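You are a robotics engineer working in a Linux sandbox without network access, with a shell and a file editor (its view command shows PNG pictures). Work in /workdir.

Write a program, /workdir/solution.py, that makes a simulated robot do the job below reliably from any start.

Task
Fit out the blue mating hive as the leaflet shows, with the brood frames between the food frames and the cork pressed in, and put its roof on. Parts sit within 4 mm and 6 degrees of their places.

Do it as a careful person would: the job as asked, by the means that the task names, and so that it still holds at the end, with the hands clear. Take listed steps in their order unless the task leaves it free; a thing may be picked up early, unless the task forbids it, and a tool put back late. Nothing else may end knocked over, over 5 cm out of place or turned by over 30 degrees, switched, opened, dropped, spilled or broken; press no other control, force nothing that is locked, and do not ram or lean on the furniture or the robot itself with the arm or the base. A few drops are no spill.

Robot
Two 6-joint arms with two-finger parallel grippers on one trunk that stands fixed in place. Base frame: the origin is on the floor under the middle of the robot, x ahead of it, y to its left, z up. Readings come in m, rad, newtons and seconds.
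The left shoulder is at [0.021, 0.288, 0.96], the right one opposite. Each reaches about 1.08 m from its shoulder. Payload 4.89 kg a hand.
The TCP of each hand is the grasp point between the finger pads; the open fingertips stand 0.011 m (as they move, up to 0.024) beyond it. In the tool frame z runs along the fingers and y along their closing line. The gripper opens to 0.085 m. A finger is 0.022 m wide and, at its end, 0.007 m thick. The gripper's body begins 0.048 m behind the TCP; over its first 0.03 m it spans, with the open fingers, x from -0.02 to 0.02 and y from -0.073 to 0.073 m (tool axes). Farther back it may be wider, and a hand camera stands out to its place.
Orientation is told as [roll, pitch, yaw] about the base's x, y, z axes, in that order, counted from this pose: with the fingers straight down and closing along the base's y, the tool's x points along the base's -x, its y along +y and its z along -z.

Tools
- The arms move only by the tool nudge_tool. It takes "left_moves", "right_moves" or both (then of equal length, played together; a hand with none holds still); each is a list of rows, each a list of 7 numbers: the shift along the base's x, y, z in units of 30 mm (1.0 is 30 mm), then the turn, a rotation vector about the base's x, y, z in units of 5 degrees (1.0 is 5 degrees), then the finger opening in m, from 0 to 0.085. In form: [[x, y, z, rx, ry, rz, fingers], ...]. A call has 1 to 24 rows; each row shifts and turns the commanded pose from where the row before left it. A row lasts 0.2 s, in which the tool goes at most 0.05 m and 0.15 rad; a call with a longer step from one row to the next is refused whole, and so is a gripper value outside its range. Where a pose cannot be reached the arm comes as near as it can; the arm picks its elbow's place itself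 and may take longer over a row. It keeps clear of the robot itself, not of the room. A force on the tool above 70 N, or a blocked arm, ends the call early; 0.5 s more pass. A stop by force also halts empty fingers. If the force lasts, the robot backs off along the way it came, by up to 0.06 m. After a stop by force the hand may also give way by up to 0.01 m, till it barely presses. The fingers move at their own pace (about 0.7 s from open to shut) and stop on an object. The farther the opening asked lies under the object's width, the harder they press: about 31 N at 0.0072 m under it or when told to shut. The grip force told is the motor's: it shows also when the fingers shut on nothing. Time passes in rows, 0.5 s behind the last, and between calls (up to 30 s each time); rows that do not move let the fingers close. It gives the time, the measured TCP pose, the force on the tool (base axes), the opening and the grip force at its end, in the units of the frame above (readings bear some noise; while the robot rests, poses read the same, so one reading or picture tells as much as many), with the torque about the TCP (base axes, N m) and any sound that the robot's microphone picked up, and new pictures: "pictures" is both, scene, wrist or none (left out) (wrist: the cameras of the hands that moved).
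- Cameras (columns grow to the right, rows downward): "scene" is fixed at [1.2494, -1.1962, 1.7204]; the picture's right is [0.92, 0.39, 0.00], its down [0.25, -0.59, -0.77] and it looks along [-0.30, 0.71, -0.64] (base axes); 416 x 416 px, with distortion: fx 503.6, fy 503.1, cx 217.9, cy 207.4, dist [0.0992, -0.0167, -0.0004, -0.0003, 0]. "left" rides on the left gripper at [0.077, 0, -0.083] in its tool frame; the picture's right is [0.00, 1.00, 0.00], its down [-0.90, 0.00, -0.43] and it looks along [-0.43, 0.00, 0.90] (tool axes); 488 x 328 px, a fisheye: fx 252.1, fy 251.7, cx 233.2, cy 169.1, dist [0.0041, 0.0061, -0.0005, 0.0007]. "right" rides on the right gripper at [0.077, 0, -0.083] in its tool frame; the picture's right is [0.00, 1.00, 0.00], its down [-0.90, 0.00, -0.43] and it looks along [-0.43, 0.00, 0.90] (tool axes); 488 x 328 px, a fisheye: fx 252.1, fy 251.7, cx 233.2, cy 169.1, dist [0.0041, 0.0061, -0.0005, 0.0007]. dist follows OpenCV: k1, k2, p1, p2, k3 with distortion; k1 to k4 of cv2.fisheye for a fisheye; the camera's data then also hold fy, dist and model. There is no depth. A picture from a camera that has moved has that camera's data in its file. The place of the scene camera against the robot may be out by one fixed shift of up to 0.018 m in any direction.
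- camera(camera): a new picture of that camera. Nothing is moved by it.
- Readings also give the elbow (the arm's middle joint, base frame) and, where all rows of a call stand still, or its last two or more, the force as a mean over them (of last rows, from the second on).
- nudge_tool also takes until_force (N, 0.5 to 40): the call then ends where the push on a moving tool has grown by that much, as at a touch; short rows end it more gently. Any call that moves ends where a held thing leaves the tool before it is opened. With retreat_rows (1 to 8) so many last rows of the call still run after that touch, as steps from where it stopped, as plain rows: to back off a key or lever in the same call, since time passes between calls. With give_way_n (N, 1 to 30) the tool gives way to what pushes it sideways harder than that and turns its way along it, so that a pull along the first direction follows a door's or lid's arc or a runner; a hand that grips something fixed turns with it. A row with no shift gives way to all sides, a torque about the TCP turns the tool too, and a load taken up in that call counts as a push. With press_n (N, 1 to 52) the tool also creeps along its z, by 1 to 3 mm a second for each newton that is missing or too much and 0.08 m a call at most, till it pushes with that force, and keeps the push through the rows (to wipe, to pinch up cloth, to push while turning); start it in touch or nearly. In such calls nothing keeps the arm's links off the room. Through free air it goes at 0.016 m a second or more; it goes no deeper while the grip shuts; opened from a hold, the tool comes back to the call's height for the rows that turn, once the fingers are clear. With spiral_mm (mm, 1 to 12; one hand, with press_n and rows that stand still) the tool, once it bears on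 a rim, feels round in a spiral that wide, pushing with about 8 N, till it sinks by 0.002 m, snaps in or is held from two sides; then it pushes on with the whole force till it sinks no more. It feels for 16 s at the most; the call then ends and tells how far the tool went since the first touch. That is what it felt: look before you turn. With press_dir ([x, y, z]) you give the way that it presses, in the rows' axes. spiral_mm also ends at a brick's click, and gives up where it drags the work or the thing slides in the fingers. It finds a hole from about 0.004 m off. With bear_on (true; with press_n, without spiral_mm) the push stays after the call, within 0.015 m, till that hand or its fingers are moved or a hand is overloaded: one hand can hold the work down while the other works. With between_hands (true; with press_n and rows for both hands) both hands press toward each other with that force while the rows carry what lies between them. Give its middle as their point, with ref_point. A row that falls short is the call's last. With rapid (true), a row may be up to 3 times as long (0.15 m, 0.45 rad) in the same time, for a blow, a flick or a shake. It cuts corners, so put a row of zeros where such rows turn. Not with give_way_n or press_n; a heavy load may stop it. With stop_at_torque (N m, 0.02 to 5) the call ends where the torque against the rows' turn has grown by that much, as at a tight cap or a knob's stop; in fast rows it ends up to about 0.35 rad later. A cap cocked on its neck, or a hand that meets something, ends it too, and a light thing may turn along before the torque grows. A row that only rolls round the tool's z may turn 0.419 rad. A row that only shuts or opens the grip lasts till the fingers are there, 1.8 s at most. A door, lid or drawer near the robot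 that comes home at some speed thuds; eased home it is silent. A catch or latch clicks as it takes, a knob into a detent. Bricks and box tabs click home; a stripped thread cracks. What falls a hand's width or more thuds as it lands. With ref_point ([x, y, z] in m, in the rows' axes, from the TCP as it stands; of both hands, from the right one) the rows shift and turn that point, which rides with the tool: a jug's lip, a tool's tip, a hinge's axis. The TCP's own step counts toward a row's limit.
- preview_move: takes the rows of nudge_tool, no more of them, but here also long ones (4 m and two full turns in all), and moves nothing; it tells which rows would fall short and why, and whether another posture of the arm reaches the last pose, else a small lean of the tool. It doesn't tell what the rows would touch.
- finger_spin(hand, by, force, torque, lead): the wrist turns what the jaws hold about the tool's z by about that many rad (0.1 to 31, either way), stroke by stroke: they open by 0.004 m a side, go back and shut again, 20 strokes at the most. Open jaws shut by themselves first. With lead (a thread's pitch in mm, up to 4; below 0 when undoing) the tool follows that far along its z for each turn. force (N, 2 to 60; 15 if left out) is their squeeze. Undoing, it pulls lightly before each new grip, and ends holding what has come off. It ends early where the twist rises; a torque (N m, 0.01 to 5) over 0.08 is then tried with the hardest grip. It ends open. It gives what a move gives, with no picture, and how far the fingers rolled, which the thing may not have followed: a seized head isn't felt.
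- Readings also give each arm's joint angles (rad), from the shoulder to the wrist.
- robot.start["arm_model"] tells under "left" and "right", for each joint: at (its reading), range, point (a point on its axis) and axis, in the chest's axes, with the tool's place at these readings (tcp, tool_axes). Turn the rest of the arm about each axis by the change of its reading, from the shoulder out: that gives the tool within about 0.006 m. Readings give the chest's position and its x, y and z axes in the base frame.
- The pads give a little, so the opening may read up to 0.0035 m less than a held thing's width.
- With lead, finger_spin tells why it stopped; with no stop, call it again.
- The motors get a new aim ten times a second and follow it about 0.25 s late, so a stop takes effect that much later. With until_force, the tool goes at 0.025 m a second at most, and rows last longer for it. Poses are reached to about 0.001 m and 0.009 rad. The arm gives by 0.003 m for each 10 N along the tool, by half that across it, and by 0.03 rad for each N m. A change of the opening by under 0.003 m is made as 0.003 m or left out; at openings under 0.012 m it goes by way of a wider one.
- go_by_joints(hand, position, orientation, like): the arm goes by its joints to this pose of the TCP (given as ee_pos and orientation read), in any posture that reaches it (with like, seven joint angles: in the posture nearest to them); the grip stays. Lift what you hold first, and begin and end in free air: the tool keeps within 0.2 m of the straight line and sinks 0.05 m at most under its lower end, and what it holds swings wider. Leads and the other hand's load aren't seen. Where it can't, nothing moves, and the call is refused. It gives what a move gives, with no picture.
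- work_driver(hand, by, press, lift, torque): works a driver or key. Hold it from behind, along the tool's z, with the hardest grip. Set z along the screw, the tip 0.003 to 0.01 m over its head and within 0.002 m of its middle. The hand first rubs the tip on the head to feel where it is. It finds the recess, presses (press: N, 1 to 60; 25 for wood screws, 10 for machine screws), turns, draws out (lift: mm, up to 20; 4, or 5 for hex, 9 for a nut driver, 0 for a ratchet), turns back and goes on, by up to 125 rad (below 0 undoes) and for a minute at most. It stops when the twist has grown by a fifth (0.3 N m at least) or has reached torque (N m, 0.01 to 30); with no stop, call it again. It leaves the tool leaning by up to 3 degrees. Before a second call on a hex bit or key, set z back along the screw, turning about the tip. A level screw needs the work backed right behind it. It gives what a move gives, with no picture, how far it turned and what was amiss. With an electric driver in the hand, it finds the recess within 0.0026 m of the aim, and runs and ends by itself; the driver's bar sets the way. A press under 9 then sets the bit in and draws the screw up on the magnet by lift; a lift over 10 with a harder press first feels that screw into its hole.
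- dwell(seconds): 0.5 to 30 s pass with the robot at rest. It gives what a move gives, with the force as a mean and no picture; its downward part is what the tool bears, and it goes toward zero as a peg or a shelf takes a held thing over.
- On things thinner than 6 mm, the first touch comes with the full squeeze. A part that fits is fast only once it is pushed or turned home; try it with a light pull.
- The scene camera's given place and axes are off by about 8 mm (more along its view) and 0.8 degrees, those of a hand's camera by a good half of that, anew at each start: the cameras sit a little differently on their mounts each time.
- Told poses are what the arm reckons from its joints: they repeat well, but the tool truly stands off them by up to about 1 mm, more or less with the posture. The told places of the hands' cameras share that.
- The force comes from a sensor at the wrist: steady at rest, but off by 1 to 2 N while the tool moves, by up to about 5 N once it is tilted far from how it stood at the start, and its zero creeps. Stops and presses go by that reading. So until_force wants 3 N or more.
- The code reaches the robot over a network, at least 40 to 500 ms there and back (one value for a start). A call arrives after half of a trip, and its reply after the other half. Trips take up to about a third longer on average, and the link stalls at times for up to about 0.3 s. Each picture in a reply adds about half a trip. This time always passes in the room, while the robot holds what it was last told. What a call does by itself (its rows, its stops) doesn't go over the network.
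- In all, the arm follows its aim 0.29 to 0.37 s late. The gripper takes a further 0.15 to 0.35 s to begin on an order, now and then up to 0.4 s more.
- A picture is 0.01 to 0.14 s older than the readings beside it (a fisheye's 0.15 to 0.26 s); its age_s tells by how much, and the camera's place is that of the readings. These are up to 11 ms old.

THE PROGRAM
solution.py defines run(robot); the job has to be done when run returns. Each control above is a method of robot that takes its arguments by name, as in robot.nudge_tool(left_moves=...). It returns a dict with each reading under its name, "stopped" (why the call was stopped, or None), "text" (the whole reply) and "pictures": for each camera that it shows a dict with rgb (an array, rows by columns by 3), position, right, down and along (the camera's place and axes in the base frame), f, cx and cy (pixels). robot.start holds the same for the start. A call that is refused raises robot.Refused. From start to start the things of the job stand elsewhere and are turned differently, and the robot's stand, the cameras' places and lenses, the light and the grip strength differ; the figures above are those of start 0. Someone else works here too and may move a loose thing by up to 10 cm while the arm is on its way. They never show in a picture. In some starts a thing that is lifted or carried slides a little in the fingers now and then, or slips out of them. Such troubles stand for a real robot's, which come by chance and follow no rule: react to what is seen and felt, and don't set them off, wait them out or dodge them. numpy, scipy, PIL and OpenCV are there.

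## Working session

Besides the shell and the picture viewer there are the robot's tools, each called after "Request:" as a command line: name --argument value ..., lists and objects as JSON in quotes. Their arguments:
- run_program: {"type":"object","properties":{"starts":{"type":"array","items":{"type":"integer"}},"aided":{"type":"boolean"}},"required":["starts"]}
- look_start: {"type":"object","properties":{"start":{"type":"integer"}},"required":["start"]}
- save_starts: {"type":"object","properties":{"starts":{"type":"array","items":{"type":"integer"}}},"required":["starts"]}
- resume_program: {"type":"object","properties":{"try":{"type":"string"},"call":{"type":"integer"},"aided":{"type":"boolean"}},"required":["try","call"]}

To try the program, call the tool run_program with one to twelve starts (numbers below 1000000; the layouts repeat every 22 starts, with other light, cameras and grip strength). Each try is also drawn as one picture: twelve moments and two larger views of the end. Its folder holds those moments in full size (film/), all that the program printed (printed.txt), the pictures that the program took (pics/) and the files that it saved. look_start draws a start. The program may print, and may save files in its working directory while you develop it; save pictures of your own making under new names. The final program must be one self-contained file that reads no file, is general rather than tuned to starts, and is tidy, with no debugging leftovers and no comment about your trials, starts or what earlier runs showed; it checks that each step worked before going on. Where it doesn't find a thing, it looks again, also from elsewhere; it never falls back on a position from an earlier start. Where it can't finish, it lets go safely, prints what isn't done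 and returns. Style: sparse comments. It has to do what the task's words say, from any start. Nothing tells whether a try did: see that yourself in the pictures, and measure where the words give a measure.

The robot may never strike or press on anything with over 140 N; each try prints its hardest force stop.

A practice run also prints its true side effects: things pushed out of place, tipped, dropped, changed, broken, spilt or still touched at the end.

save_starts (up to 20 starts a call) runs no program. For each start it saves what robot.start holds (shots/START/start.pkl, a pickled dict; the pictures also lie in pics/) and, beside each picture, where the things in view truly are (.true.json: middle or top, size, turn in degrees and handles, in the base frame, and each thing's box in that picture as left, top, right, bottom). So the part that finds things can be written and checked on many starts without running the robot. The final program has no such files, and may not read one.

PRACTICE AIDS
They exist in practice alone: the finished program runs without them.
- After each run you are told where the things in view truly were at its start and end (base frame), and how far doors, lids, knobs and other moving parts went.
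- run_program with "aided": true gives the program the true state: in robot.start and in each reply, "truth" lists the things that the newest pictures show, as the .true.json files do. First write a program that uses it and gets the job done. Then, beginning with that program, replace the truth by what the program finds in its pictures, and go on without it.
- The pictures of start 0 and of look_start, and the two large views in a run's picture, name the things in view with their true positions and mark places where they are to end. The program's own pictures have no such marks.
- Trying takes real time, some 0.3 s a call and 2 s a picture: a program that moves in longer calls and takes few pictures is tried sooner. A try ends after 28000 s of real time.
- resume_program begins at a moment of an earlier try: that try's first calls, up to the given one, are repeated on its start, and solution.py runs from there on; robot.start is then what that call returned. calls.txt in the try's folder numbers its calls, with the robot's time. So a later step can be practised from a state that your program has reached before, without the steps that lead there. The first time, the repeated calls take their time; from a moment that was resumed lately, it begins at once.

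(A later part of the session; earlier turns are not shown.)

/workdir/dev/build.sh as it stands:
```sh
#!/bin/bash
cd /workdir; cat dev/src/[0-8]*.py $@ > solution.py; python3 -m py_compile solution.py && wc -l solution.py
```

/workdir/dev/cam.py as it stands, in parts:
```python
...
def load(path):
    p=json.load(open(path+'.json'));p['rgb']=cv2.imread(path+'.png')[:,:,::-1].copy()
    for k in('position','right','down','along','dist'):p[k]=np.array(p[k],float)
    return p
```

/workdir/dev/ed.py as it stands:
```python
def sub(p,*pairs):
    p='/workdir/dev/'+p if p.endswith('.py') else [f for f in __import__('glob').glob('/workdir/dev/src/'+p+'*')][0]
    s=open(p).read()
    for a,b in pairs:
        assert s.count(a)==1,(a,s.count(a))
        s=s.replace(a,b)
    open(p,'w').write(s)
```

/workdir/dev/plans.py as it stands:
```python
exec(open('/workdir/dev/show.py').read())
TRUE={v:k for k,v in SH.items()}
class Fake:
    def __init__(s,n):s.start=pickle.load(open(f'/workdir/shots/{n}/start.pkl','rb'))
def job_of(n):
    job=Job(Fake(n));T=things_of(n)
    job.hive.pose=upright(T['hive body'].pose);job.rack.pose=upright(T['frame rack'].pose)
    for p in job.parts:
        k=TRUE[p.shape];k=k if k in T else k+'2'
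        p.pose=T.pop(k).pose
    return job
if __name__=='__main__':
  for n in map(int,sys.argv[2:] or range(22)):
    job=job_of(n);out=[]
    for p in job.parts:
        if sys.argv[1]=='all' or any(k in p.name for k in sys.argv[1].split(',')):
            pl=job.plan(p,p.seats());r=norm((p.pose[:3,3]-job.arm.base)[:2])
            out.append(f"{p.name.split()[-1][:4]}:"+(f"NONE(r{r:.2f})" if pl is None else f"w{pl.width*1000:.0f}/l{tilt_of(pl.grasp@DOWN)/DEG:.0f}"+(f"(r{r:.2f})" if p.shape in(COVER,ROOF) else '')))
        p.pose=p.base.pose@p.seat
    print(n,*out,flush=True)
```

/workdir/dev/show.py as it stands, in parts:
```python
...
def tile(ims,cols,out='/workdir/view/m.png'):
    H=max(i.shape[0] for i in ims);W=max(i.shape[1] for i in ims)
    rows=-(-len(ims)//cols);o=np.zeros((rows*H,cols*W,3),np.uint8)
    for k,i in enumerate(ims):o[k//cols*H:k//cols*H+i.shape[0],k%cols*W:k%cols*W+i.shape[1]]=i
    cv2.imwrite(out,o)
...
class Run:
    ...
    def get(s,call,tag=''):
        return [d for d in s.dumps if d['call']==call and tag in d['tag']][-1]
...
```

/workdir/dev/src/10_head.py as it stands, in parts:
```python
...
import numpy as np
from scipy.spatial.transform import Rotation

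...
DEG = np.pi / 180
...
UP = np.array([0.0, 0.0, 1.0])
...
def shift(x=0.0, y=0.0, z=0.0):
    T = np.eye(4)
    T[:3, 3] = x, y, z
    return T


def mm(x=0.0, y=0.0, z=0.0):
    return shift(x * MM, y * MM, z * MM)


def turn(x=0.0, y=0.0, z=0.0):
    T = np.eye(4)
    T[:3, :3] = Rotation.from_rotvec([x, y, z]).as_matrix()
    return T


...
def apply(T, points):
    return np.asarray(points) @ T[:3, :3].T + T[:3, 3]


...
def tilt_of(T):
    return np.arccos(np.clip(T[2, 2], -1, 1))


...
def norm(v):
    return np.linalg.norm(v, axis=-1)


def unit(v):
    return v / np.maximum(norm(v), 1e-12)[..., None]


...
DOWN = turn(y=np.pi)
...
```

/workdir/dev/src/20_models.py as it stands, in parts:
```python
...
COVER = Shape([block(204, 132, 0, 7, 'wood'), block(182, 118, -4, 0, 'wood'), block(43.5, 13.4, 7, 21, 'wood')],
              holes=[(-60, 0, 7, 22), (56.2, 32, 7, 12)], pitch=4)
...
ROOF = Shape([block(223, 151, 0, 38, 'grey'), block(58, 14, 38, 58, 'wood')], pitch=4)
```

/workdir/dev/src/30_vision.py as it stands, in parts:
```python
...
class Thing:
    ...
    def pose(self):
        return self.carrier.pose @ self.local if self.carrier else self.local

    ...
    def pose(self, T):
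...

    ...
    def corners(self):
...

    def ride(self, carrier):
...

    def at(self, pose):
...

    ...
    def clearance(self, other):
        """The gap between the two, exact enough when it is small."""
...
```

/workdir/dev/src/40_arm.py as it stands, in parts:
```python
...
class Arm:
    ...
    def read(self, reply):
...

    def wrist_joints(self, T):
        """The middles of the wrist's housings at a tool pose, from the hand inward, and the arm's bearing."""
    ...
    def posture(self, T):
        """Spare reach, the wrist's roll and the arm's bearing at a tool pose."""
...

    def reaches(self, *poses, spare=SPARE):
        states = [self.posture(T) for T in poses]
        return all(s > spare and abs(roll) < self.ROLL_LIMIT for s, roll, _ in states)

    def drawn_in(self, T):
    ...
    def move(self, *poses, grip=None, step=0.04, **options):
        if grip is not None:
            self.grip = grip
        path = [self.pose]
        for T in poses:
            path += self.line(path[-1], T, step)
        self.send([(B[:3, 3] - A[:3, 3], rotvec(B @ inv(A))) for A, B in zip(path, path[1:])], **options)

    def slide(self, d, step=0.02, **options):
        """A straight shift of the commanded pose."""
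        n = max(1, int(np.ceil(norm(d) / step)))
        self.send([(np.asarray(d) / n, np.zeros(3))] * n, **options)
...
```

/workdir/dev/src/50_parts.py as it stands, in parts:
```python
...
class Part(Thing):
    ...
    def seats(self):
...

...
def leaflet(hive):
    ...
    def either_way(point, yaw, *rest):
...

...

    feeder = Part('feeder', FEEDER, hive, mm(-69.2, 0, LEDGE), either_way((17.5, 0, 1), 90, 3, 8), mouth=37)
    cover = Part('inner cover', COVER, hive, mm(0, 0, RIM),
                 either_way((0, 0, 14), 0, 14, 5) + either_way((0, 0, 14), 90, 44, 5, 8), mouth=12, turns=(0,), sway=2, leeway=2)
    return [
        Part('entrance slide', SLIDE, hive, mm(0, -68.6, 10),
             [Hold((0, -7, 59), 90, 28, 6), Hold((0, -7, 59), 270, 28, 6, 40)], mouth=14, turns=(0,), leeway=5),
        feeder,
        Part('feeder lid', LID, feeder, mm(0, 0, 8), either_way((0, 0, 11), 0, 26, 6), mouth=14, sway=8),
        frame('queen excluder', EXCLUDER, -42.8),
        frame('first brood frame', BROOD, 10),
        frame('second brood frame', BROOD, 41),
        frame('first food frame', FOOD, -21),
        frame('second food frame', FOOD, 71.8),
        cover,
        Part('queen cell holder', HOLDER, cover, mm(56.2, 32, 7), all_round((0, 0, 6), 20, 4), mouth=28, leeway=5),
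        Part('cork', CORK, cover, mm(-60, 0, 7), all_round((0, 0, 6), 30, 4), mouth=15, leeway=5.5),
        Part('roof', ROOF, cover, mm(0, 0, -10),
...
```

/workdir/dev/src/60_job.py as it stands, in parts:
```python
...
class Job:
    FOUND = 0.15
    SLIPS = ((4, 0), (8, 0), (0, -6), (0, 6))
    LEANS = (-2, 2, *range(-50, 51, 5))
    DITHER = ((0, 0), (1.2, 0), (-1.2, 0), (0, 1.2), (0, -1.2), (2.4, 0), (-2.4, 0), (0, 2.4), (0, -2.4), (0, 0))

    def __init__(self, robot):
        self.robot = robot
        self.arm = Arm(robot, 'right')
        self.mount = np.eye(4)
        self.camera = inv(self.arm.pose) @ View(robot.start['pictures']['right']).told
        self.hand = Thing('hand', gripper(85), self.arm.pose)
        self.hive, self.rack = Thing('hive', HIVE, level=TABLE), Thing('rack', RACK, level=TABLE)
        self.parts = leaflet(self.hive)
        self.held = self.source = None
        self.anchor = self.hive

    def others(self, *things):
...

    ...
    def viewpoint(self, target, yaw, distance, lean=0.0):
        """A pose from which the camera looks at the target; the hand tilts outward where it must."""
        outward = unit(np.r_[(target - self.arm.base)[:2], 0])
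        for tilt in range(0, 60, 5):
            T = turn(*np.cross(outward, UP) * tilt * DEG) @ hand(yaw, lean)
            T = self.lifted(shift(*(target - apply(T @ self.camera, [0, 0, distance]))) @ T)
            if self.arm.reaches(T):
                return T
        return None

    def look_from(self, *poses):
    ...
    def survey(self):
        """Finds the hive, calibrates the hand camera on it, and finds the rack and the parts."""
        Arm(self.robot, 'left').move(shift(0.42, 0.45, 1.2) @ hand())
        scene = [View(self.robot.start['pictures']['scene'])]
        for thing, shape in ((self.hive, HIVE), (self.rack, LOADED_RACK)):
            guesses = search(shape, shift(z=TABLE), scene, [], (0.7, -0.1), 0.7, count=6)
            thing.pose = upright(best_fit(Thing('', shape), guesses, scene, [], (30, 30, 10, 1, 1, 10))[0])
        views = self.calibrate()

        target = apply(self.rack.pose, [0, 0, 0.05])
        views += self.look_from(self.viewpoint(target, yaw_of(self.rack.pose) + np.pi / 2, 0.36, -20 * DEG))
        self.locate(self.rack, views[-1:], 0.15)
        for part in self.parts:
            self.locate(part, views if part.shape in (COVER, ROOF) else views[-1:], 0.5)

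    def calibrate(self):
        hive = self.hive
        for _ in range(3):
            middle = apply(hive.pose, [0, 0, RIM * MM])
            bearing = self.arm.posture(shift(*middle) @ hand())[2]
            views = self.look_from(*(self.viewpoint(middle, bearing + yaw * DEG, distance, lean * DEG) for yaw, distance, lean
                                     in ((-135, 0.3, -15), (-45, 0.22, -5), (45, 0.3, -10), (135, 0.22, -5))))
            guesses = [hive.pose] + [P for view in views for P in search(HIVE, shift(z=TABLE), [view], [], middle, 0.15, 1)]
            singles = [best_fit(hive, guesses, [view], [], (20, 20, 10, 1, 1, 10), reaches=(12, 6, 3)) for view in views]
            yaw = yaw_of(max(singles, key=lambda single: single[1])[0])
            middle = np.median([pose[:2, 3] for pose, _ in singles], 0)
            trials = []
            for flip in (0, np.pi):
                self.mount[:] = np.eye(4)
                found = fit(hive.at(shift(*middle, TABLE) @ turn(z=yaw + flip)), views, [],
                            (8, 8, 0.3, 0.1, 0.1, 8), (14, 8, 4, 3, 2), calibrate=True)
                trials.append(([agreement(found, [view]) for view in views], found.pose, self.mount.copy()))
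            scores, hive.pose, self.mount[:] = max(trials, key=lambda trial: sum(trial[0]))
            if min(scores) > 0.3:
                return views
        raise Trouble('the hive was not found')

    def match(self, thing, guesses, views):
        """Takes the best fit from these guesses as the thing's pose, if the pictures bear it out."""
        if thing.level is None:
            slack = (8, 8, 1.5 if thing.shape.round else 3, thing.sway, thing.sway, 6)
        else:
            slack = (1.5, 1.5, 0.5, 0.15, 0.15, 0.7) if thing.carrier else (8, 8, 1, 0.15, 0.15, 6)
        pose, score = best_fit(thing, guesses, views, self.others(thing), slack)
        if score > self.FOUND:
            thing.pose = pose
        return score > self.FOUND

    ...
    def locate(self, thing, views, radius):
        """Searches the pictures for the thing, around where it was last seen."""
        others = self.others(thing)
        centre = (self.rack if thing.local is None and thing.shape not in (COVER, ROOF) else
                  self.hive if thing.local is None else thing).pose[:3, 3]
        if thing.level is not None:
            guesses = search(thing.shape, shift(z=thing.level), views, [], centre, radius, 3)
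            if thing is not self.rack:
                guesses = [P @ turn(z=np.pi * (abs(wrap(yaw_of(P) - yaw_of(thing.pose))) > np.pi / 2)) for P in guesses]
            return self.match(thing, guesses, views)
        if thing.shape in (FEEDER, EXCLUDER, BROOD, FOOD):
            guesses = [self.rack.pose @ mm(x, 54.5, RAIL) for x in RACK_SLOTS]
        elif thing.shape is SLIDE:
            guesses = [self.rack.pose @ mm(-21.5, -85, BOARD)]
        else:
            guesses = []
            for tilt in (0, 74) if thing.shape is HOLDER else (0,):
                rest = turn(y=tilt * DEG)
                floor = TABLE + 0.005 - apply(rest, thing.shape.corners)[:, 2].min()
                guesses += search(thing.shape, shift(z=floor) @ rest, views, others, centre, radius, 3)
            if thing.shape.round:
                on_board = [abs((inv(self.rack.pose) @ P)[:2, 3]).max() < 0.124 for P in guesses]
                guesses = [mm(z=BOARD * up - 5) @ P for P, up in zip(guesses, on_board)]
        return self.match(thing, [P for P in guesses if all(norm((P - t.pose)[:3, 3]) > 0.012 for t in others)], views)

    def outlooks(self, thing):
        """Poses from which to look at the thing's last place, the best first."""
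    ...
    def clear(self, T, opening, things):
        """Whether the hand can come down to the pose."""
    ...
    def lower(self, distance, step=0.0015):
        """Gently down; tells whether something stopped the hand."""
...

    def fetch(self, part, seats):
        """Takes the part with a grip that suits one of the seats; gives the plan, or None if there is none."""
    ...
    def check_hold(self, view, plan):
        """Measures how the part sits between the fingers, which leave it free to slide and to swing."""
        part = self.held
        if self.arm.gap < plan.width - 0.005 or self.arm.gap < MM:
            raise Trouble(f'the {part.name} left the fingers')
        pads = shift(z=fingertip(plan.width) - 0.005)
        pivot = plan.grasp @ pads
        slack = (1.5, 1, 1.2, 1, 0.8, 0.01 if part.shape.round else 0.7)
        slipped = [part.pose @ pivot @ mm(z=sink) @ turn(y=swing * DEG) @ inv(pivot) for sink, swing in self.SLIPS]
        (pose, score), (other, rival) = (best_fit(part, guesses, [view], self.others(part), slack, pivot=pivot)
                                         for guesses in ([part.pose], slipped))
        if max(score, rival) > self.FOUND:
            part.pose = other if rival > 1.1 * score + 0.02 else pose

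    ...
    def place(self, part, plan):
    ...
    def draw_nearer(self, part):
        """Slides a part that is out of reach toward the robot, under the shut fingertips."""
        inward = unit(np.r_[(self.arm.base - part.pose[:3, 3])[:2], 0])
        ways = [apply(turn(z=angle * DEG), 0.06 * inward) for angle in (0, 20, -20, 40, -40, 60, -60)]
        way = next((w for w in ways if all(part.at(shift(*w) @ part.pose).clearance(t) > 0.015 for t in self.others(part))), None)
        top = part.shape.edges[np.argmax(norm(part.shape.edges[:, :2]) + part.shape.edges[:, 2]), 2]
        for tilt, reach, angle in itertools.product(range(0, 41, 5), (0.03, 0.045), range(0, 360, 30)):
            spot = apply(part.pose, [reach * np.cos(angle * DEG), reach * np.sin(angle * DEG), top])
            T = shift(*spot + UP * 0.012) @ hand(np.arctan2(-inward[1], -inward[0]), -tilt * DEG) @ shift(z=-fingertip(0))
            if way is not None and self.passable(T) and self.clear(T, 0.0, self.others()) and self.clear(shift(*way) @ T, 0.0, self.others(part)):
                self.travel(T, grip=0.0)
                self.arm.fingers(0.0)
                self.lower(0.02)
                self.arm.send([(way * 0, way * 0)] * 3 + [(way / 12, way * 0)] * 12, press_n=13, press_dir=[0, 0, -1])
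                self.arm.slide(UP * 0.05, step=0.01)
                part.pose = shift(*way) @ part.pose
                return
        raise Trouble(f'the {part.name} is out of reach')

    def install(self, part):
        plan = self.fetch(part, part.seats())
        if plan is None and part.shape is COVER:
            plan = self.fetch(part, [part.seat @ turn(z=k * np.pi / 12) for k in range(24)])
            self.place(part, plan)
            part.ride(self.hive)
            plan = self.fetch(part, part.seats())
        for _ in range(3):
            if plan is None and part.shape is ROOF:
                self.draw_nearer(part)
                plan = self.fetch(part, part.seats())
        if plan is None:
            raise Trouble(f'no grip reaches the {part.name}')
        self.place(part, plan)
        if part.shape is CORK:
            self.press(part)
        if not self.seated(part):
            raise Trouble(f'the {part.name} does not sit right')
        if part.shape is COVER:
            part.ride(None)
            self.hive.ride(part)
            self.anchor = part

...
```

```bash
cd /workdir; cat > /tmp/t.py <<'EOF'
__name__='x'
exec(open('/workdir/dev/plans.py').read())
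import collections,re
out=pickle.load(open('runs/019_start15/prev.pkl','rb'))
print(len(out),collections.Counter(re.sub(r'[-\d.]+','#',t)[:170] for T,t in out).most_common(6))
arm=job_of(15).arm
def seg(p,a,b):
    t=np.clip((p-a)@(b-a)/((b-a)@(b-a)),0,1);return norm(p-a-t*(b-a))
rows=[]
for T,t in out:
    (last,mid,first),b=arm.wrist_joints(T)
    d=first-arm.base;L=norm(d);a=(arm.upper**2-arm.fore**2+L*L)/2/L
    e=unit(d);n=unit(UP-e*e[2]);elbow=arm.base+a*e+np.sqrt(arm.upper**2-a*a)*n
    cam=apply(T,[.08,0,-.095])
    rows.append(("body" in t,'short' in t and 'none' not in t.lower(),T[0,3],norm((T[:3,3]-arm.base)[:2]),T[2,3],seg(cam,first,elbow),seg(last,first,elbow),norm(first[:2]-arm.base[:2]),first[2],tilt_of(T@DOWN)/DEG,arm.posture(T)[1]/DEG,first[0],first[1],min(first[0],mid[0],last[0],cam[0])))
rows=np.array(rows,float);print(rows[:,0].sum())
for c,nm in enumerate('x r z cam last rfirst zfirst tilt roll fx fy minx'.split(),2):
    print(nm,np.percentile(rows[rows[:,0]>0,c],[0,10,50,90,100]),np.percentile(rows[rows[:,0]==0,c],[0,10,50,90,100]))
print(rows[rows[:,0]>0][:40,2:])
EOF
python3 /tmp/t.py
```

```text
506 [('every row is in reach', 494), ("right hand would fall short: row # (row #: the arm would meet the robot's body; short by # m and # rad; no clear posture reaches the last pose from here; it does with the", 8), ("right hand would fall short: row # (row #: the arm would meet the robot's body; short by # m and # rad; another posture of the arm reaches the last pose)", 4)]
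12.0
x [0.28 0.33 0.36 0.41 0.49] [0.24 0.34 0.49 0.71 0.8 ]
r [0.3  0.3  0.33 0.4  0.44] [0.3  0.35 0.52 0.69 0.75]
z [0.76 0.8  0.83 0.93 0.97] [0.76 0.78 0.88 0.98 1.  ]
cam [0.15 0.2  0.26 0.31 0.31] [0.08 0.16 0.23 0.3  0.33]
last [0.14 0.14 0.16 0.17 0.17] [0.15 0.17 0.17 0.17 0.17]
rfirst [0.01 0.02 0.06 0.13 0.14] [0.07 0.22 0.42 0.62 0.78]
zfirst [0.91 0.92 0.97 1.06 1.09] [0.85 1.   1.1  1.21 1.26]
tilt [28.95 36.18 40.61 53.71 54.54] [ 0.11  5.7  25.25 49.04 54.96]
roll [-164.2  -156.15   -2.56  112.84  150.45] [-169.02 -132.74    4.62  135.59  168.71]
fx [0.03 0.06 0.1  0.16 0.19] [0.11 0.26 0.44 0.64 0.83]
fy [-0.52 -0.48 -0.43 -0.39 -0.33] [-0.76 -0.55 -0.37 -0.14  0.16]
minx [0.03 0.06 0.1  0.15 0.16] [0.05 0.22 0.4  0.62 0.81]
[[   0.4     0.34    0.97    0.31    0.17    0.02    1.03   54.54  150.45    0.07   -0.43    0.07]
 [   0.35    0.4     0.8     0.3     0.15    0.13    0.93   38.78  115.19    0.19   -0.39    0.16]
 [   0.4     0.34    0.8     0.26    0.14    0.05    0.92   41.27   68.82    0.1    -0.45    0.1 ]
 [   0.36    0.3     0.85    0.27    0.16    0.1     1.01   51.21   13.25    0.03   -0.33    0.03]
 [   0.33    0.3     0.93    0.29    0.17    0.03    1.05   39.95   91.66    0.09   -0.42    0.09]
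 [   0.41    0.35    0.91    0.26    0.17    0.08    1.09   38.29   13.66    0.11   -0.48    0.11]
 [   0.49    0.44    0.85    0.24    0.15    0.14    0.93   51.93  -27.2     0.15   -0.52    0.15]
 [   0.28    0.32    0.8     0.23    0.16    0.06    0.99   28.95  -18.38    0.12   -0.42    0.12]
 [   0.35    0.31    0.8     0.15    0.14    0.04    0.93   37.59  -52.85    0.1    -0.43    0.1 ]
 [   0.34    0.31    0.76    0.31    0.16    0.04    0.96   53.91 -164.2     0.08   -0.46    0.08]
 [   0.37    0.34    0.92    0.2     0.17    0.11    1.06   36.03 -122.53    0.16   -0.41    0.15]
 [   0.38    0.33    0.8     0.21    0.16    0.01    0.91   44.78 -159.89    0.06   -0.42    0.06]]
```

```bash
cd /workdir; cat > /tmp/t.py <<'EOF'
__name__='x'
exec(open('/workdir/dev/plans.py').read())
r=Run('018_start20');arm=job_of(20).arm
for c in (7,9,11):
    T=r.get(c)['tool'];w,b=arm.wrist_joints(T)
    print(c,T[:3,3],'z',T[:3,2],'x',T[:3,0],'roll',arm.posture(T)[1]/DEG,'first',w[2],norm((w[2]-arm.base)[:2]))
job=job_of(20)
for T in job.outlooks(job.parts[0]):print(T[:3,3],T[:3,2],T[:3,0],arm.posture(T)[1]/DEG,arm.wrist_joints(T)[0][2])
ims=[cv2.imread(f'runs/018_start20/film/{n}.png') for n in ('02_34s','03_60s','04_74s')];tile(ims,3)
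EOF
python3 /tmp/t.py
```

```text
7 [ 0.6  -0.16  1.05] z [-0.24 -0.25 -0.94] x [-0.63 -0.69  0.34] roll -29.155051195810103 first [ 0.61 -0.26  1.31] 0.5692602967145628
9 [ 0.43 -0.26  0.93] z [ 0.54  0.52 -0.67] x [0.72 0.13 0.68] roll 144.4490988499338 first [ 0.16 -0.47  1.05] 0.11435098928732437
11 [ 0.5  -0.22  0.88] z [ 0.  0. -1.] x [-0.69 -0.73 -0.  ] roll -37.84675295297472 first [ 0.42 -0.37  1.12] 0.36062270765669896
[ 0.42 -0.27  0.92] [ 0.68  0.36 -0.64] [ 0.71 -0.1   0.7 ] 168.05260010746792 [ 0.14 -0.45  1.01]
[ 0.46 -0.21  0.94] [ 0.09  0.   -1.  ] [-1.   -0.03 -0.09] 8.38086216990341 [ 0.36 -0.36  1.17]
[ 0.5  -0.26  0.94] [-0.    0.09 -1.  ] [ 0.03 -1.   -0.09] -90.82570250083364 [ 0.41 -0.41  1.18]
[ 0.5  -0.17  0.94] [ 0.   -0.09 -1.  ] [-0.03  1.   -0.09] 104.95426328493129 [ 0.44 -0.3   1.18]
```

View /workdir/view/m.png

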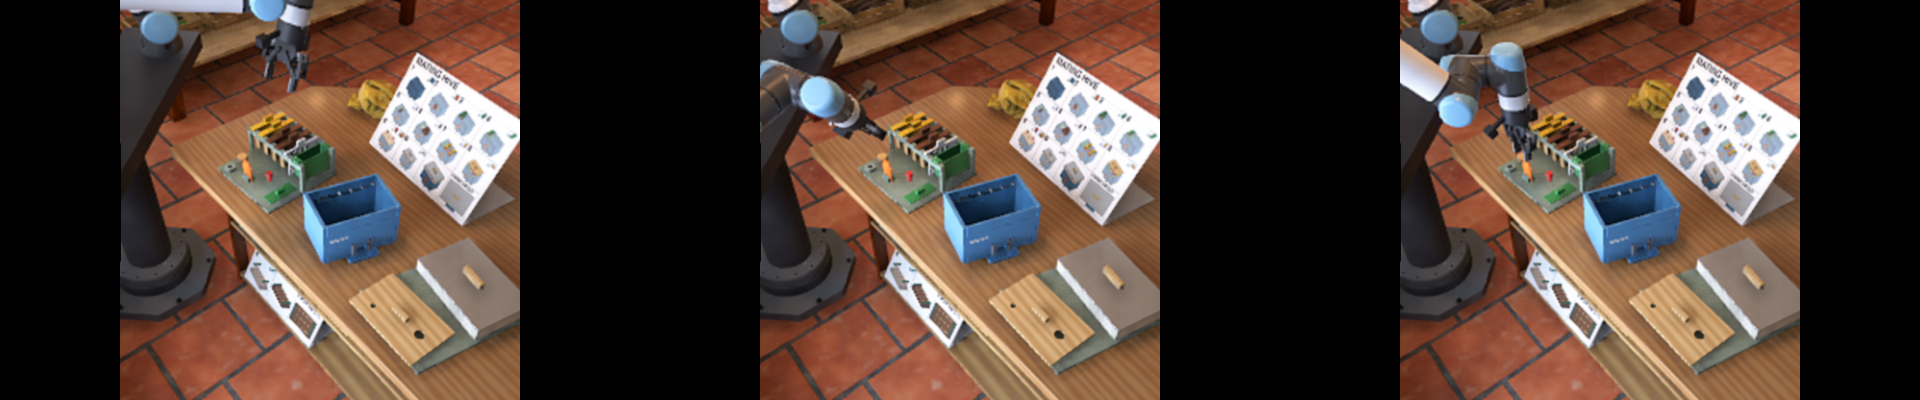

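```bash
cd /workdir; cat > /tmp/e.py <<'EOF'
import sys;sys.path.insert(0,'/workdir/dev')
from ed import sub
sub('10',("from scipy.spatial.transform","from scipy.spatial import ConvexHull\nfrom scipy.spatial.transform"))
sub('40',("""        states = [self.posture(T) for T in poses]
        return all(s > spare and abs(roll) < self.ROLL_LIMIT for s, roll, _ in states)
""","""        for T in poses:
            left, roll, _ = self.posture(T)
            cramped = T[0, 3] < 0.25 or norm((self.wrist_joints(T)[0][2] - self.base)[:2]) < 0.2
            if left <= spare or abs(roll) > self.ROLL_LIMIT or cramped:
                return False
        return True
"""))
sub('50',("""either_way((0, 0, 11), 0, 26, 6), mouth=14, sway=8),""","""
             either_way((0, 0, 11), 0, 26, 6) + either_way((0, 0, 11), 90, 12, 6, 30), mouth=14, sway=8),"""),
 ("mm(0, 0, 8), \n","mm(0, 0, 8),\n"))
sub('60',("""            if self.arm.reaches(T):
                return T
        return None
""","""            if self.arm.posture(T)[0] > Arm.SPARE:
                break
        return T if self.arm.reaches(T) else None
"""),
("    FOUND = 0.15\n","    STILL_THERE, FOUND = 0.15, 0.3\n"),
("def match(self, thing, guesses, views):","def match(self, thing, guesses, views, least=STILL_THERE):"),
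("""        if score > self.FOUND:
            thing.pose = pose
        return score > self.FOUND""","""        if score > least:
            thing.pose = pose
        return score > least"""),
("if max(score, rival) > self.FOUND:","if max(score, rival) > self.STILL_THERE:"),
("for t in others)], views)","for t in others)], views, self.FOUND)"),
("""            self.locate(part, views if part.shape in (COVER, ROOF) else views[-1:], 0.5)
""","""            self.locate(part, *((views, 0.5) if part.shape in (COVER, ROOF) else (views[-1:], 0.3)))
        self.table = ConvexHull(np.concatenate([thing.corners[:, :2] for thing in self.others()])).equations

    def over_table(self, point):
        \"\"\"How far a point lies within the part of the table on which things were seen to stand.\"\"\"
        return -(self.table @ [*point[:2], 1]).max()
"""),
("self.held = self.source = None","self.held = self.source = self.table = None"),
("""        ways = [apply(turn(z=angle * DEG), 0.06 * inward) for angle in (0, 20, -20, 40, -40, 60, -60)]
        way = next((w for w in ways if all(part.at(shift(*w) @ part.pose).clearance(t) > 0.015 for t in self.others(part))), None)
""","""        ways = [apply(turn(z=angle * DEG), inward * length) for angle in range(-60, 61, 10) for length in (0.04, 0.06, 0.08, 0.1)]
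        ways = [way for way in ways if self.over_table(part.pose[:3, 3] + way) > min(0.06, self.over_table(part.pose[:3, 3]))
                and all(part.at(shift(*way * k) @ part.pose).clearance(t) > 0.015 for k in (0.5, 1) for t in self.others(part))]
        way = min(ways, key=lambda way: abs(way @ inward - 0.08) + 0.3 * norm(way), default=None)
"""),
("np.arctan2(-inward[1], -inward[0]), -tilt * DEG)","np.arctan2(-inward[1], -inward[0]), tilt * DEG)"),
("""        if plan is None and part.shape is COVER:
            plan = self.fetch(part, [part.seat @ turn(z=k * np.pi / 12) for k in range(24)])
            self.place(part, plan)
            part.ride(self.hive)
            plan = self.fetch(part, part.seats())
        for _ in range(3):
            if plan is None and part.shape is ROOF:""","""        for _ in range(3):
            if plan is None and part.shape in (COVER, ROOF):"""),
)
EOF
python3 /tmp/e.py; sed -i 's/^    return job$/    job.table=ConvexHull(np.concatenate([t.corners[:,:2] for t in job.others()])).equations\n    return job/' dev/plans.py; python3 dev/plans.py lid 5 20 21; dev/build.sh dev/debug.py
```

```text
5 slid:w28/l0 lid:w26/l20
20 slid:w28/l0 lid:NONE(r0.56)
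21 slid:w28/l0 lid:NONE(r0.56)
1266 solution.py
```

```bash
cd /workdir; cat > /tmp/e.py <<'EOF'
import sys;sys.path.insert(0,'/workdir/dev')
from ed import sub
sub('60',("self.clear(place, width + 0.008, others)","self.clear(place, width + 0.004, others)"),("min(self.arm.gap + 0.008, 0.085)","min(self.arm.gap + 0.007, 0.085)"))
EOF
python3 /tmp/e.py; python3 dev/plans.py lid 5 20 21; dev/build.sh dev/debug.py
```

```text
5 slid:w28/l0 lid:w12/l0
20 slid:w28/l0 lid:w12/l0
21 slid:w28/l0 lid:w12/l0
1266 solution.py
```

Request:
run_program --starts '[0,1,2,4,5,7,17,20]' --aided true

```text
start 0: the program ran to its end; ended at 784 s after 333 calls; force stops 0; side effects: none; picture: runs/020_start0/film.png
truly, at the start (base frame, m): hive body middle [0.867, -0.251, 0.809], turned 109.0 degrees; frame feeder middle [0.721, -0.078, 0.813], turned -45.0 degrees; queen excluder middle [0.689, -0.045, 0.811], turned -45.0 degrees; food frame middle [0.581, 0.062, 0.814], turned -45.0 degrees; brood frame middle [0.636, 0.007, 0.814], turned -45.0 degrees; brood frame middle [0.664, -0.02, 0.814], turned -45.0 degrees; food frame middle [0.609, 0.035, 0.814], turned -45.0 degrees; feeder lid middle [0.643, -0.207, 0.763], turned -22.0 degrees; entrance slide middle [0.54, -0.094, 0.786], turned -45.0 degrees; inner cover middle [0.978, -0.548, 0.765], turned -48.0 degrees; queen cell holder middle [0.45, -0.058, 0.769], turned -98.0 degrees; hive roof middle [1.101, -0.437, 0.782], turned -48.0 degrees; vent cork middle [0.509, -0.014, 0.762], turned -45.0 degrees; frame rack middle [0.615, -0.049, 0.795], turned -45.0 degrees
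truly, at the end (base frame, m): hive body middle [0.867, -0.252, 0.809], turned 108.0 degrees; frame feeder middle [0.878, -0.323, 0.817], turned 108.0 degrees; queen excluder middle [0.868, -0.298, 0.815], turned 108.0 degrees; food frame middle [0.833, -0.187, 0.818], turned 109.0 degrees; brood frame middle [0.842, -0.217, 0.818], turned 108.0 degrees; brood frame middle [0.851, -0.246, 0.818], turned 108.0 degrees; food frame middle [0.862, -0.276, 0.818], turned 108.0 degrees; feeder lid middle [0.878, -0.323, 0.856], turned -72.0 degrees; entrance slide middle [0.919, -0.234, 0.788], turned 108.0 degrees; inner cover middle [0.855, -0.255, 0.881], turned 108.0 degrees; queen cell holder middle [0.807, -0.211, 0.875], turned 10.0 degrees; hive roof middle [0.856, -0.255, 0.892], turned 108.0 degrees; vent cork middle [0.874, -0.312, 0.882], turned 95.0 degrees; leaflet middle [1.133, -0.074, 0.878], turned -27.0 degrees; frame rack middle [0.615, -0.049, 0.795], turned -45.0 degrees

start 1: the program ran to its end; ended at 541 s after 223 calls; force stops 0; side effects: none; picture: runs/020_start1/film.png
truly, at the start (base frame, m): hive body middle [0.851, -0.188, 0.809], turned 147.0 degrees; frame feeder middle [0.721, -0.078, 0.813], turned -45.0 degrees; queen excluder middle [0.689, -0.045, 0.811], turned -45.0 degrees; food frame middle [0.581, 0.062, 0.814], turned -45.0 degrees; brood frame middle [0.636, 0.007, 0.814], turned -45.0 degrees; brood frame middle [0.664, -0.02, 0.814], turned -45.0 degrees; food frame middle [0.609, 0.035, 0.814], turned -45.0 degrees; feeder lid middle [0.6, -0.199, 0.764], turned 145.0 degrees; entrance slide middle [0.54, -0.094, 0.786], turned -45.0 degrees; inner cover middle [1.065, -0.603, 0.765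], turned -23.0 degrees; queen cell holder middle [0.614, -0.097, 0.769], turned 24.0 degrees; hive roof middle [1.13, -0.45, 0.782], turned -23.0 degrees; vent cork middle [0.509, -0.014, 0.762], turned -45.0 degrees; frame rack middle [0.615, -0.049, 0.795], turned -45.0 degrees
truly, at the end (base frame, m): hive body middle [0.851, -0.185, 0.809], turned 146.0 degrees; frame feeder middle [0.901, -0.234, 0.817], turned 146.0 degrees; queen excluder middle [0.878, -0.219, 0.815], turned 146.0 degrees; food frame middle [0.581, 0.062, 0.814], turned -45.0 degrees; brood frame middle [0.636, 0.007, 0.814], turned -45.0 degrees; brood frame middle [0.833, -0.189, 0.825], turned 133.0 degrees; food frame middle [0.609, 0.035, 0.814], turned -45.0 degrees; feeder lid middle [0.901, -0.234, 0.856], turned -34.0 degrees; entrance slide middle [0.882, -0.139, 0.788], turned 145.0 degrees; inner cover middle [1.065, -0.603, 0.765], turned -23.0 degrees; queen cell holder middle [0.614, -0.097, 0.769], turned 24.0 degrees; hive roof middle [1.13, -0.45, 0.782], turned -23.0 degrees; vent cork middle [0.509, -0.014, 0.762], turned -45.0 degrees; frame rack middle [0.615, -0.049, 0.795], turned -45.0 degrees; leaflet middle [1.087, -0.011, 0.878], turned -62.0 degrees
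EXC the first brood frame could not be gripped

start 2: the program ran to its end; ended at 631 s after 278 calls; force stops 0; side effects: none; picture: runs/020_start2/film.png
truly, at the start (base frame, m): hive body middle [0.84, -0.268, 0.809], turned -164.0 degrees; frame feeder middle [0.686, -0.113, 0.813], turned -45.0 degrees; queen excluder middle [0.653, -0.08, 0.811], turned -45.0 degrees; food frame middle [0.546, 0.027, 0.814], turned -45.0 degrees; brood frame middle [0.601, -0.028, 0.814], turned -45.0 degrees; brood frame middle [0.629, -0.056, 0.814], turned -45.0 degrees; food frame middle [0.573, -0.001, 0.814], turned -45.0 degrees; feeder lid middle [0.546, -0.236, 0.764], turned 110.0 degrees; entrance slide middle [0.504, -0.129, 0.786], turned -45.0 degrees; inner cover middle [0.921, -0.577, 0.765], turned 115.0 degrees; queen cell holder middle [0.624, -0.172, 0.769], turned -56.0 degrees; hive roof middle [1.079, -0.476, 0.782], turned -49.0 degrees; vent cork middle [0.474, -0.049, 0.762], turned -45.0 degrees; frame rack middle [0.58, -0.085, 0.795], turned -45.0 degrees
truly, at the end (base frame, m): hive body middle [0.84, -0.27, 0.809], turned -164.0 degrees; frame feeder middle [0.911, -0.262, 0.817], turned -163.0 degrees; queen excluder middle [0.886, -0.27, 0.815], turned -164.0 degrees; food frame middle [0.775, -0.303, 0.818], turned -164.0 degrees; brood frame middle [0.805, -0.294, 0.818], turned -163.0 degrees; brood frame middle [0.835, -0.286, 0.818], turned -164.0 degrees; food frame middle [0.864, -0.276, 0.818], turned -163.0 degrees; feeder lid middle [0.911, -0.262, 0.856], turned -163.0 degrees; entrance slide middle [0.824, -0.217, 0.788], turned -164.0 degrees; inner cover middle [0.843, -0.282, 0.881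], turned -164.0 degrees; queen cell holder middle [0.797, -0.329, 0.875], turned 140.0 degrees; hive roof middle [0.842, -0.282, 0.892], turned -164.0 degrees; vent cork middle [0.9, -0.265, 0.882], turned 152.0 degrees; leaflet middle [1.085, -0.1, 0.878], turned -49.0 degrees; roof board middle [1.02, -0.527, 0.749], turned -49.0 degrees

start 4: the program ran to its end; ended at 652 s after 257 calls; force stops 0; side effects: none; picture: runs/020_start4/film.png
truly, at the start (base frame, m): hive body middle [0.835, -0.276, 0.809], turned 17.0 degrees; frame feeder middle [0.724, -0.077, 0.813], turned -40.0 degrees; queen excluder middle [0.688, -0.048, 0.811], turned -40.0 degrees; food frame middle [0.571, 0.049, 0.814], turned -40.0 degrees; brood frame middle [0.631, -0.001, 0.814], turned -40.0 degrees; brood frame middle [0.662, -0.026, 0.814], turned -40.0 degrees; food frame middle [0.601, 0.024, 0.814], turned -40.0 degrees; feeder lid middle [0.633, -0.207, 0.764], turned -159.0 degrees; entrance slide middle [0.545, -0.111, 0.786], turned -40.0 degrees; inner cover middle [1.018, -0.594, 0.765], turned -36.0 degrees; queen cell holder middle [0.451, -0.063, 0.769], turned 89.0 degrees; hive roof middle [1.116, -0.46, 0.782], turned -36.0 degrees; vent cork middle [0.507, -0.034, 0.762], turned -40.0 degrees; frame rack middle [0.616, -0.059, 0.795], turned -40.0 degrees
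truly, at the end (base frame, m): hive body middle [0.834, -0.275, 0.809], turned 17.0 degrees; frame feeder middle [0.764, -0.284, 0.817], turned 17.0 degrees; queen excluder middle [0.789, -0.275, 0.815], turned 17.0 degrees; food frame middle [0.81, -0.27, 0.818], turned 17.0 degrees; brood frame middle [0.869, -0.251, 0.818], turned 17.0 degrees; brood frame middle [0.84, -0.26, 0.818], turned 17.0 degrees; food frame middle [0.899, -0.243, 0.818], turned 17.0 degrees; feeder lid middle [0.764, -0.283, 0.856], turned -163.0 degrees; entrance slide middle [0.85, -0.329, 0.788], turned 17.0 degrees; inner cover middle [0.829, -0.263, 0.881], turned 17.0 degrees; queen cell holder middle [0.873, -0.216, 0.875], turned 105.0 degrees; hive roof middle [0.828, -0.262, 0.892], turned 17.0 degrees; vent cork middle [0.772, -0.28, 0.882], turned -24.0 degrees; leaflet middle [1.054, -0.069, 0.878], turned -41.0 degrees; frame rack middle [0.616, -0.059, 0.795], turned -40.0 degrees

start 5: the program ran to its end; ended at 169 s after 48 calls; force stops 0; side effects: none; picture: runs/020_start5/film.png
truly, at the start (base frame, m): hive body middle [0.768, -0.356, 0.809], turned 64.0 degrees; frame feeder middle [0.654, -0.161, 0.813], turned -42.0 degrees; queen excluder middle [0.62, -0.13, 0.811], turned -42.0 degrees; food frame middle [0.507, -0.028, 0.814], turned -42.0 degrees; brood frame middle [0.565, -0.08, 0.814], turned -42.0 degrees; brood frame middle [0.594, -0.107, 0.814], turned -42.0 degrees; food frame middle [0.536, -0.054, 0.814], turned -42.0 degrees; feeder lid middle [0.567, -0.247, 0.764], turned -23.0 degrees; entrance slide middle [0.473, -0.186, 0.786], turned -42.0 degrees; inner cover middle [0.935, -0.664, 0.765], turned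 128.0 degrees; queen cell holder middle [0.525, -0.198, 0.769], turned 162.0 degrees; hive roof middle [1.097, -0.504, 0.782], turned -26.0 degrees; vent cork middle [0.439, -0.108, 0.762], turned -42.0 degrees; frame rack middle [0.547, -0.138, 0.795], turned -42.0 degrees; yellow t-shirt middle [0.831, 0.235, 0.777], its own corners (two of the hem, then the upper outer ends) [[0.81, 0.208, 0.747], [0.841, 0.221, 0.746], [0.934, 0.217, 0.746], [0.744, 0.287, 0.75]], the middle of its top edge [0.845, 0.28, 0.747], 19% lying open
truly, at the end (base frame, m): hive body middle [0.767, -0.356, 0.809], turned 64.0 degrees; frame feeder middle [0.725, -0.413, 0.817], turned 64.0 degrees; queen excluder middle [0.62, -0.13, 0.811], turned -42.0 degrees; food frame middle [0.507, -0.028, 0.814], turned -42.0 degrees; brood frame middle [0.565, -0.08, 0.814], turned -42.0 degrees; brood frame middle [0.594, -0.107, 0.814], turned -42.0 degrees; food frame middle [0.536, -0.054, 0.814], turned -42.0 degrees; feeder lid middle [0.551, -0.221, 0.764], turned -21.0 degrees; entrance slide middle [0.817, -0.38, 0.788], turned 64.0 degrees; inner cover middle [0.935, -0.664, 0.765], turned 128.0 degrees; queen cell holder middle [0.525, -0.198, 0.769], turned 162.0 degrees; hive roof middle [1.097, -0.504, 0.782], turned -26.0 degrees; vent cork middle [0.439, -0.108, 0.762], turned -42.0 degrees; frame rack middle [0.547, -0.138, 0.795], turned -42.0 degrees; leaflet middle [0.949, -0.098, 0.878], turned -52.0 degrees
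EXC no grip reaches the feeder lid

start 7: the program ran to its end; ended at 334 s after 135 calls; force stops 0; side effects: none; picture: runs/020_start7/film.png
truly, at the start (base frame, m): hive body middle [0.857, -0.16, 0.809], turned 82.0 degrees; frame feeder middle [0.733, -0.03, 0.813], turned -46.0 degrees; queen excluder middle [0.701, 0.003, 0.811], turned -46.0 degrees; food frame middle [0.595, 0.111, 0.814], turned -46.0 degrees; brood frame middle [0.649, 0.056, 0.814], turned -46.0 degrees; brood frame middle [0.677, 0.028, 0.814], turned -46.0 degrees; food frame middle [0.622, 0.084, 0.814], turned -46.0 degrees; feeder lid middle [0.595, -0.169, 0.762], turned 131.0 degrees; entrance slide middle [0.551, -0.045, 0.786], turned -46.0 degrees; inner cover middle [1.007, -0.481, 0.765], turned -61.0 degrees; queen cell holder middle [0.563, -0.096, 0.769], turned -97.0 degrees; hive roof middle [1.099, -0.284, 0.782], turned -50.0 degrees; vent cork middle [0.522, 0.036, 0.762], turned -46.0 degrees; frame rack middle [0.628, -0.001, 0.795], turned -46.0 degrees
truly, at the end (base frame, m): hive body middle [0.857, -0.16, 0.809], turned 82.0 degrees; frame feeder middle [0.835, -0.227, 0.817], turned 82.0 degrees; queen excluder middle [0.839, -0.201, 0.815], turned 82.0 degrees; food frame middle [0.595, 0.111, 0.814], turned -46.0 degrees; brood frame middle [0.651, 0.058, 0.814], turned -45.0 degrees; brood frame middle [0.677, 0.028, 0.814], turned -46.0 degrees; food frame middle [0.622, 0.084, 0.814], turned -46.0 degrees; feeder lid middle [0.835, -0.227, 0.856], turned -98.0 degrees; entrance slide middle [0.912, -0.168, 0.788], turned 82.0 degrees; inner cover middle [1.007, -0.481, 0.765], turned -61.0 degrees; queen cell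 holder middle [0.563, -0.096, 0.769], turned -97.0 degrees; hive roof middle [1.099, -0.284, 0.782], turned -50.0 degrees; vent cork middle [0.522, 0.036, 0.762], turned -46.0 degrees; frame rack middle [0.628, -0.001, 0.795], turned -46.0 degrees; yellow t-shirt middle [0.937, 0.341, 0.777], its own corners (two of the hem, then the upper outer ends) [[0.916, 0.314, 0.747], [0.947, 0.327, 0.746], [1.04, 0.323, 0.746], [0.85, 0.393, 0.75]], the middle of its top edge [0.951, 0.386, 0.747], 19% lying open
EXC it slipped out of the fingers

start 17: the program ran to its end; ended at 645 s after 253 calls; force stops 0; side effects: none; picture: runs/020_start17/film.png
truly, at the start (base frame, m): hive body middle [0.747, -0.303, 0.809], turned 32.0 degrees; frame feeder middle [0.686, -0.113, 0.813], turned -45.0 degrees; queen excluder middle [0.653, -0.08, 0.811], turned -45.0 degrees; food frame middle [0.546, 0.027, 0.814], turned -45.0 degrees; brood frame middle [0.601, -0.028, 0.814], turned -45.0 degrees; brood frame middle [0.629, -0.056, 0.814], turned -45.0 degrees; food frame middle [0.573, -0.001, 0.814], turned -45.0 degrees; feeder lid middle [0.515, -0.215, 0.763], turned -53.0 degrees; entrance slide middle [0.504, -0.129, 0.786], turned -45.0 degrees; inner cover middle [0.882, -0.564, 0.765], turned 136.0 degrees; queen cell holder middle [0.693, 0.014, 0.761], turned -128.0 degrees; hive roof middle [1.04, -0.441, 0.782], turned -46.0 degrees; vent cork middle [0.474, -0.049, 0.762], turned -45.0 degrees; frame rack middle [0.58, -0.085, 0.795], turned -45.0 degrees
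truly, at the end (base frame, m): hive body middle [0.746, -0.302, 0.809], turned 32.0 degrees; frame feeder middle [0.68, -0.327, 0.817], turned 31.0 degrees; queen excluder middle [0.703, -0.313, 0.815], turned 31.0 degrees; food frame middle [0.8, -0.253, 0.818], turned 31.0 degrees; brood frame middle [0.775, -0.269, 0.818], turned 32.0 degrees; brood frame middle [0.748, -0.285, 0.818], turned 32.0 degrees; food frame middle [0.722, -0.302, 0.818], turned 31.0 degrees; feeder lid middle [0.68, -0.328, 0.856], turned -149.0 degrees; entrance slide middle [0.776, -0.349, 0.788], turned 32.0 degrees; inner cover middle [0.739, -0.291, 0.881], turned 32.0 degrees; queen cell holder middle [0.77, -0.235, 0.875], turned -95.0 degrees; hive roof middle [0.74, -0.29, 0.892], turned 32.0 degrees; vent cork middle [0.688, -0.323, 0.882], turned -12.0 degrees; frame rack middle [0.58, -0.085, 0.795], turned -45.0 degrees; leaflet middle [1.051, -0.104, 0.878], turned -60.0 degrees

start 20: the program ran to its end; ended at 606 s after 259 calls; force stops 0; side effects: none; picture: runs/020_start20/film.png
truly, at the start (base frame, m): hive body middle [0.81, -0.406, 0.809], turned 27.0 degrees; frame feeder middle [0.681, -0.19, 0.813], turned -43.0 degrees; queen excluder middle [0.647, -0.158, 0.811], turned -43.0 degrees; food frame middle [0.536, -0.055, 0.814], turned -43.0 degrees; brood frame middle [0.593, -0.108, 0.814], turned -43.0 degrees; brood frame middle [0.622, -0.134, 0.814], turned -43.0 degrees; food frame middle [0.565, -0.081, 0.814], turned -43.0 degrees; feeder lid middle [0.6, -0.27, 0.764], turned 138.0 degrees; entrance slide middle [0.5, -0.212, 0.786], turned -43.0 degrees; inner cover middle [0.932, -0.643, 0.765], turned 132.0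 degrees; queen cell holder middle [0.562, -0.216, 0.769], turned 61.0 degrees; hive roof middle [1.093, -0.55, 0.782], turned -57.0 degrees; vent cork middle [0.467, -0.133, 0.762], turned -43.0 degrees; frame rack middle [0.574, -0.165, 0.795], turned -43.0 degrees
truly, at the end (base frame, m): hive body middle [0.809, -0.405, 0.809], turned 28.0 degrees; frame feeder middle [0.742, -0.426, 0.817], turned 28.0 degrees; queen excluder middle [0.765, -0.415, 0.815], turned 27.0 degrees; food frame middle [0.868, -0.361, 0.818], turned 28.0 degrees; brood frame middle [0.84, -0.375, 0.818], turned 28.0 degrees; brood frame middle [0.812, -0.39, 0.818], turned 28.0 degrees; food frame middle [0.785, -0.403, 0.818], turned 27.0 degrees; feeder lid middle [0.742, -0.426, 0.856], turned 28.0 degrees; entrance slide middle [0.835, -0.455, 0.788], turned 27.0 degrees; inner cover middle [0.803, -0.394, 0.881], turned 27.0 degrees; queen cell holder middle [0.838, -0.34, 0.875], turned 90.0 degrees; hive roof middle [0.803, -0.393, 0.892], turned 27.0 degrees; vent cork middle [0.75, -0.422, 0.882], turned -15.0 degrees; frame rack middle [0.574, -0.165, 0.795], turned -43.0 degrees
```

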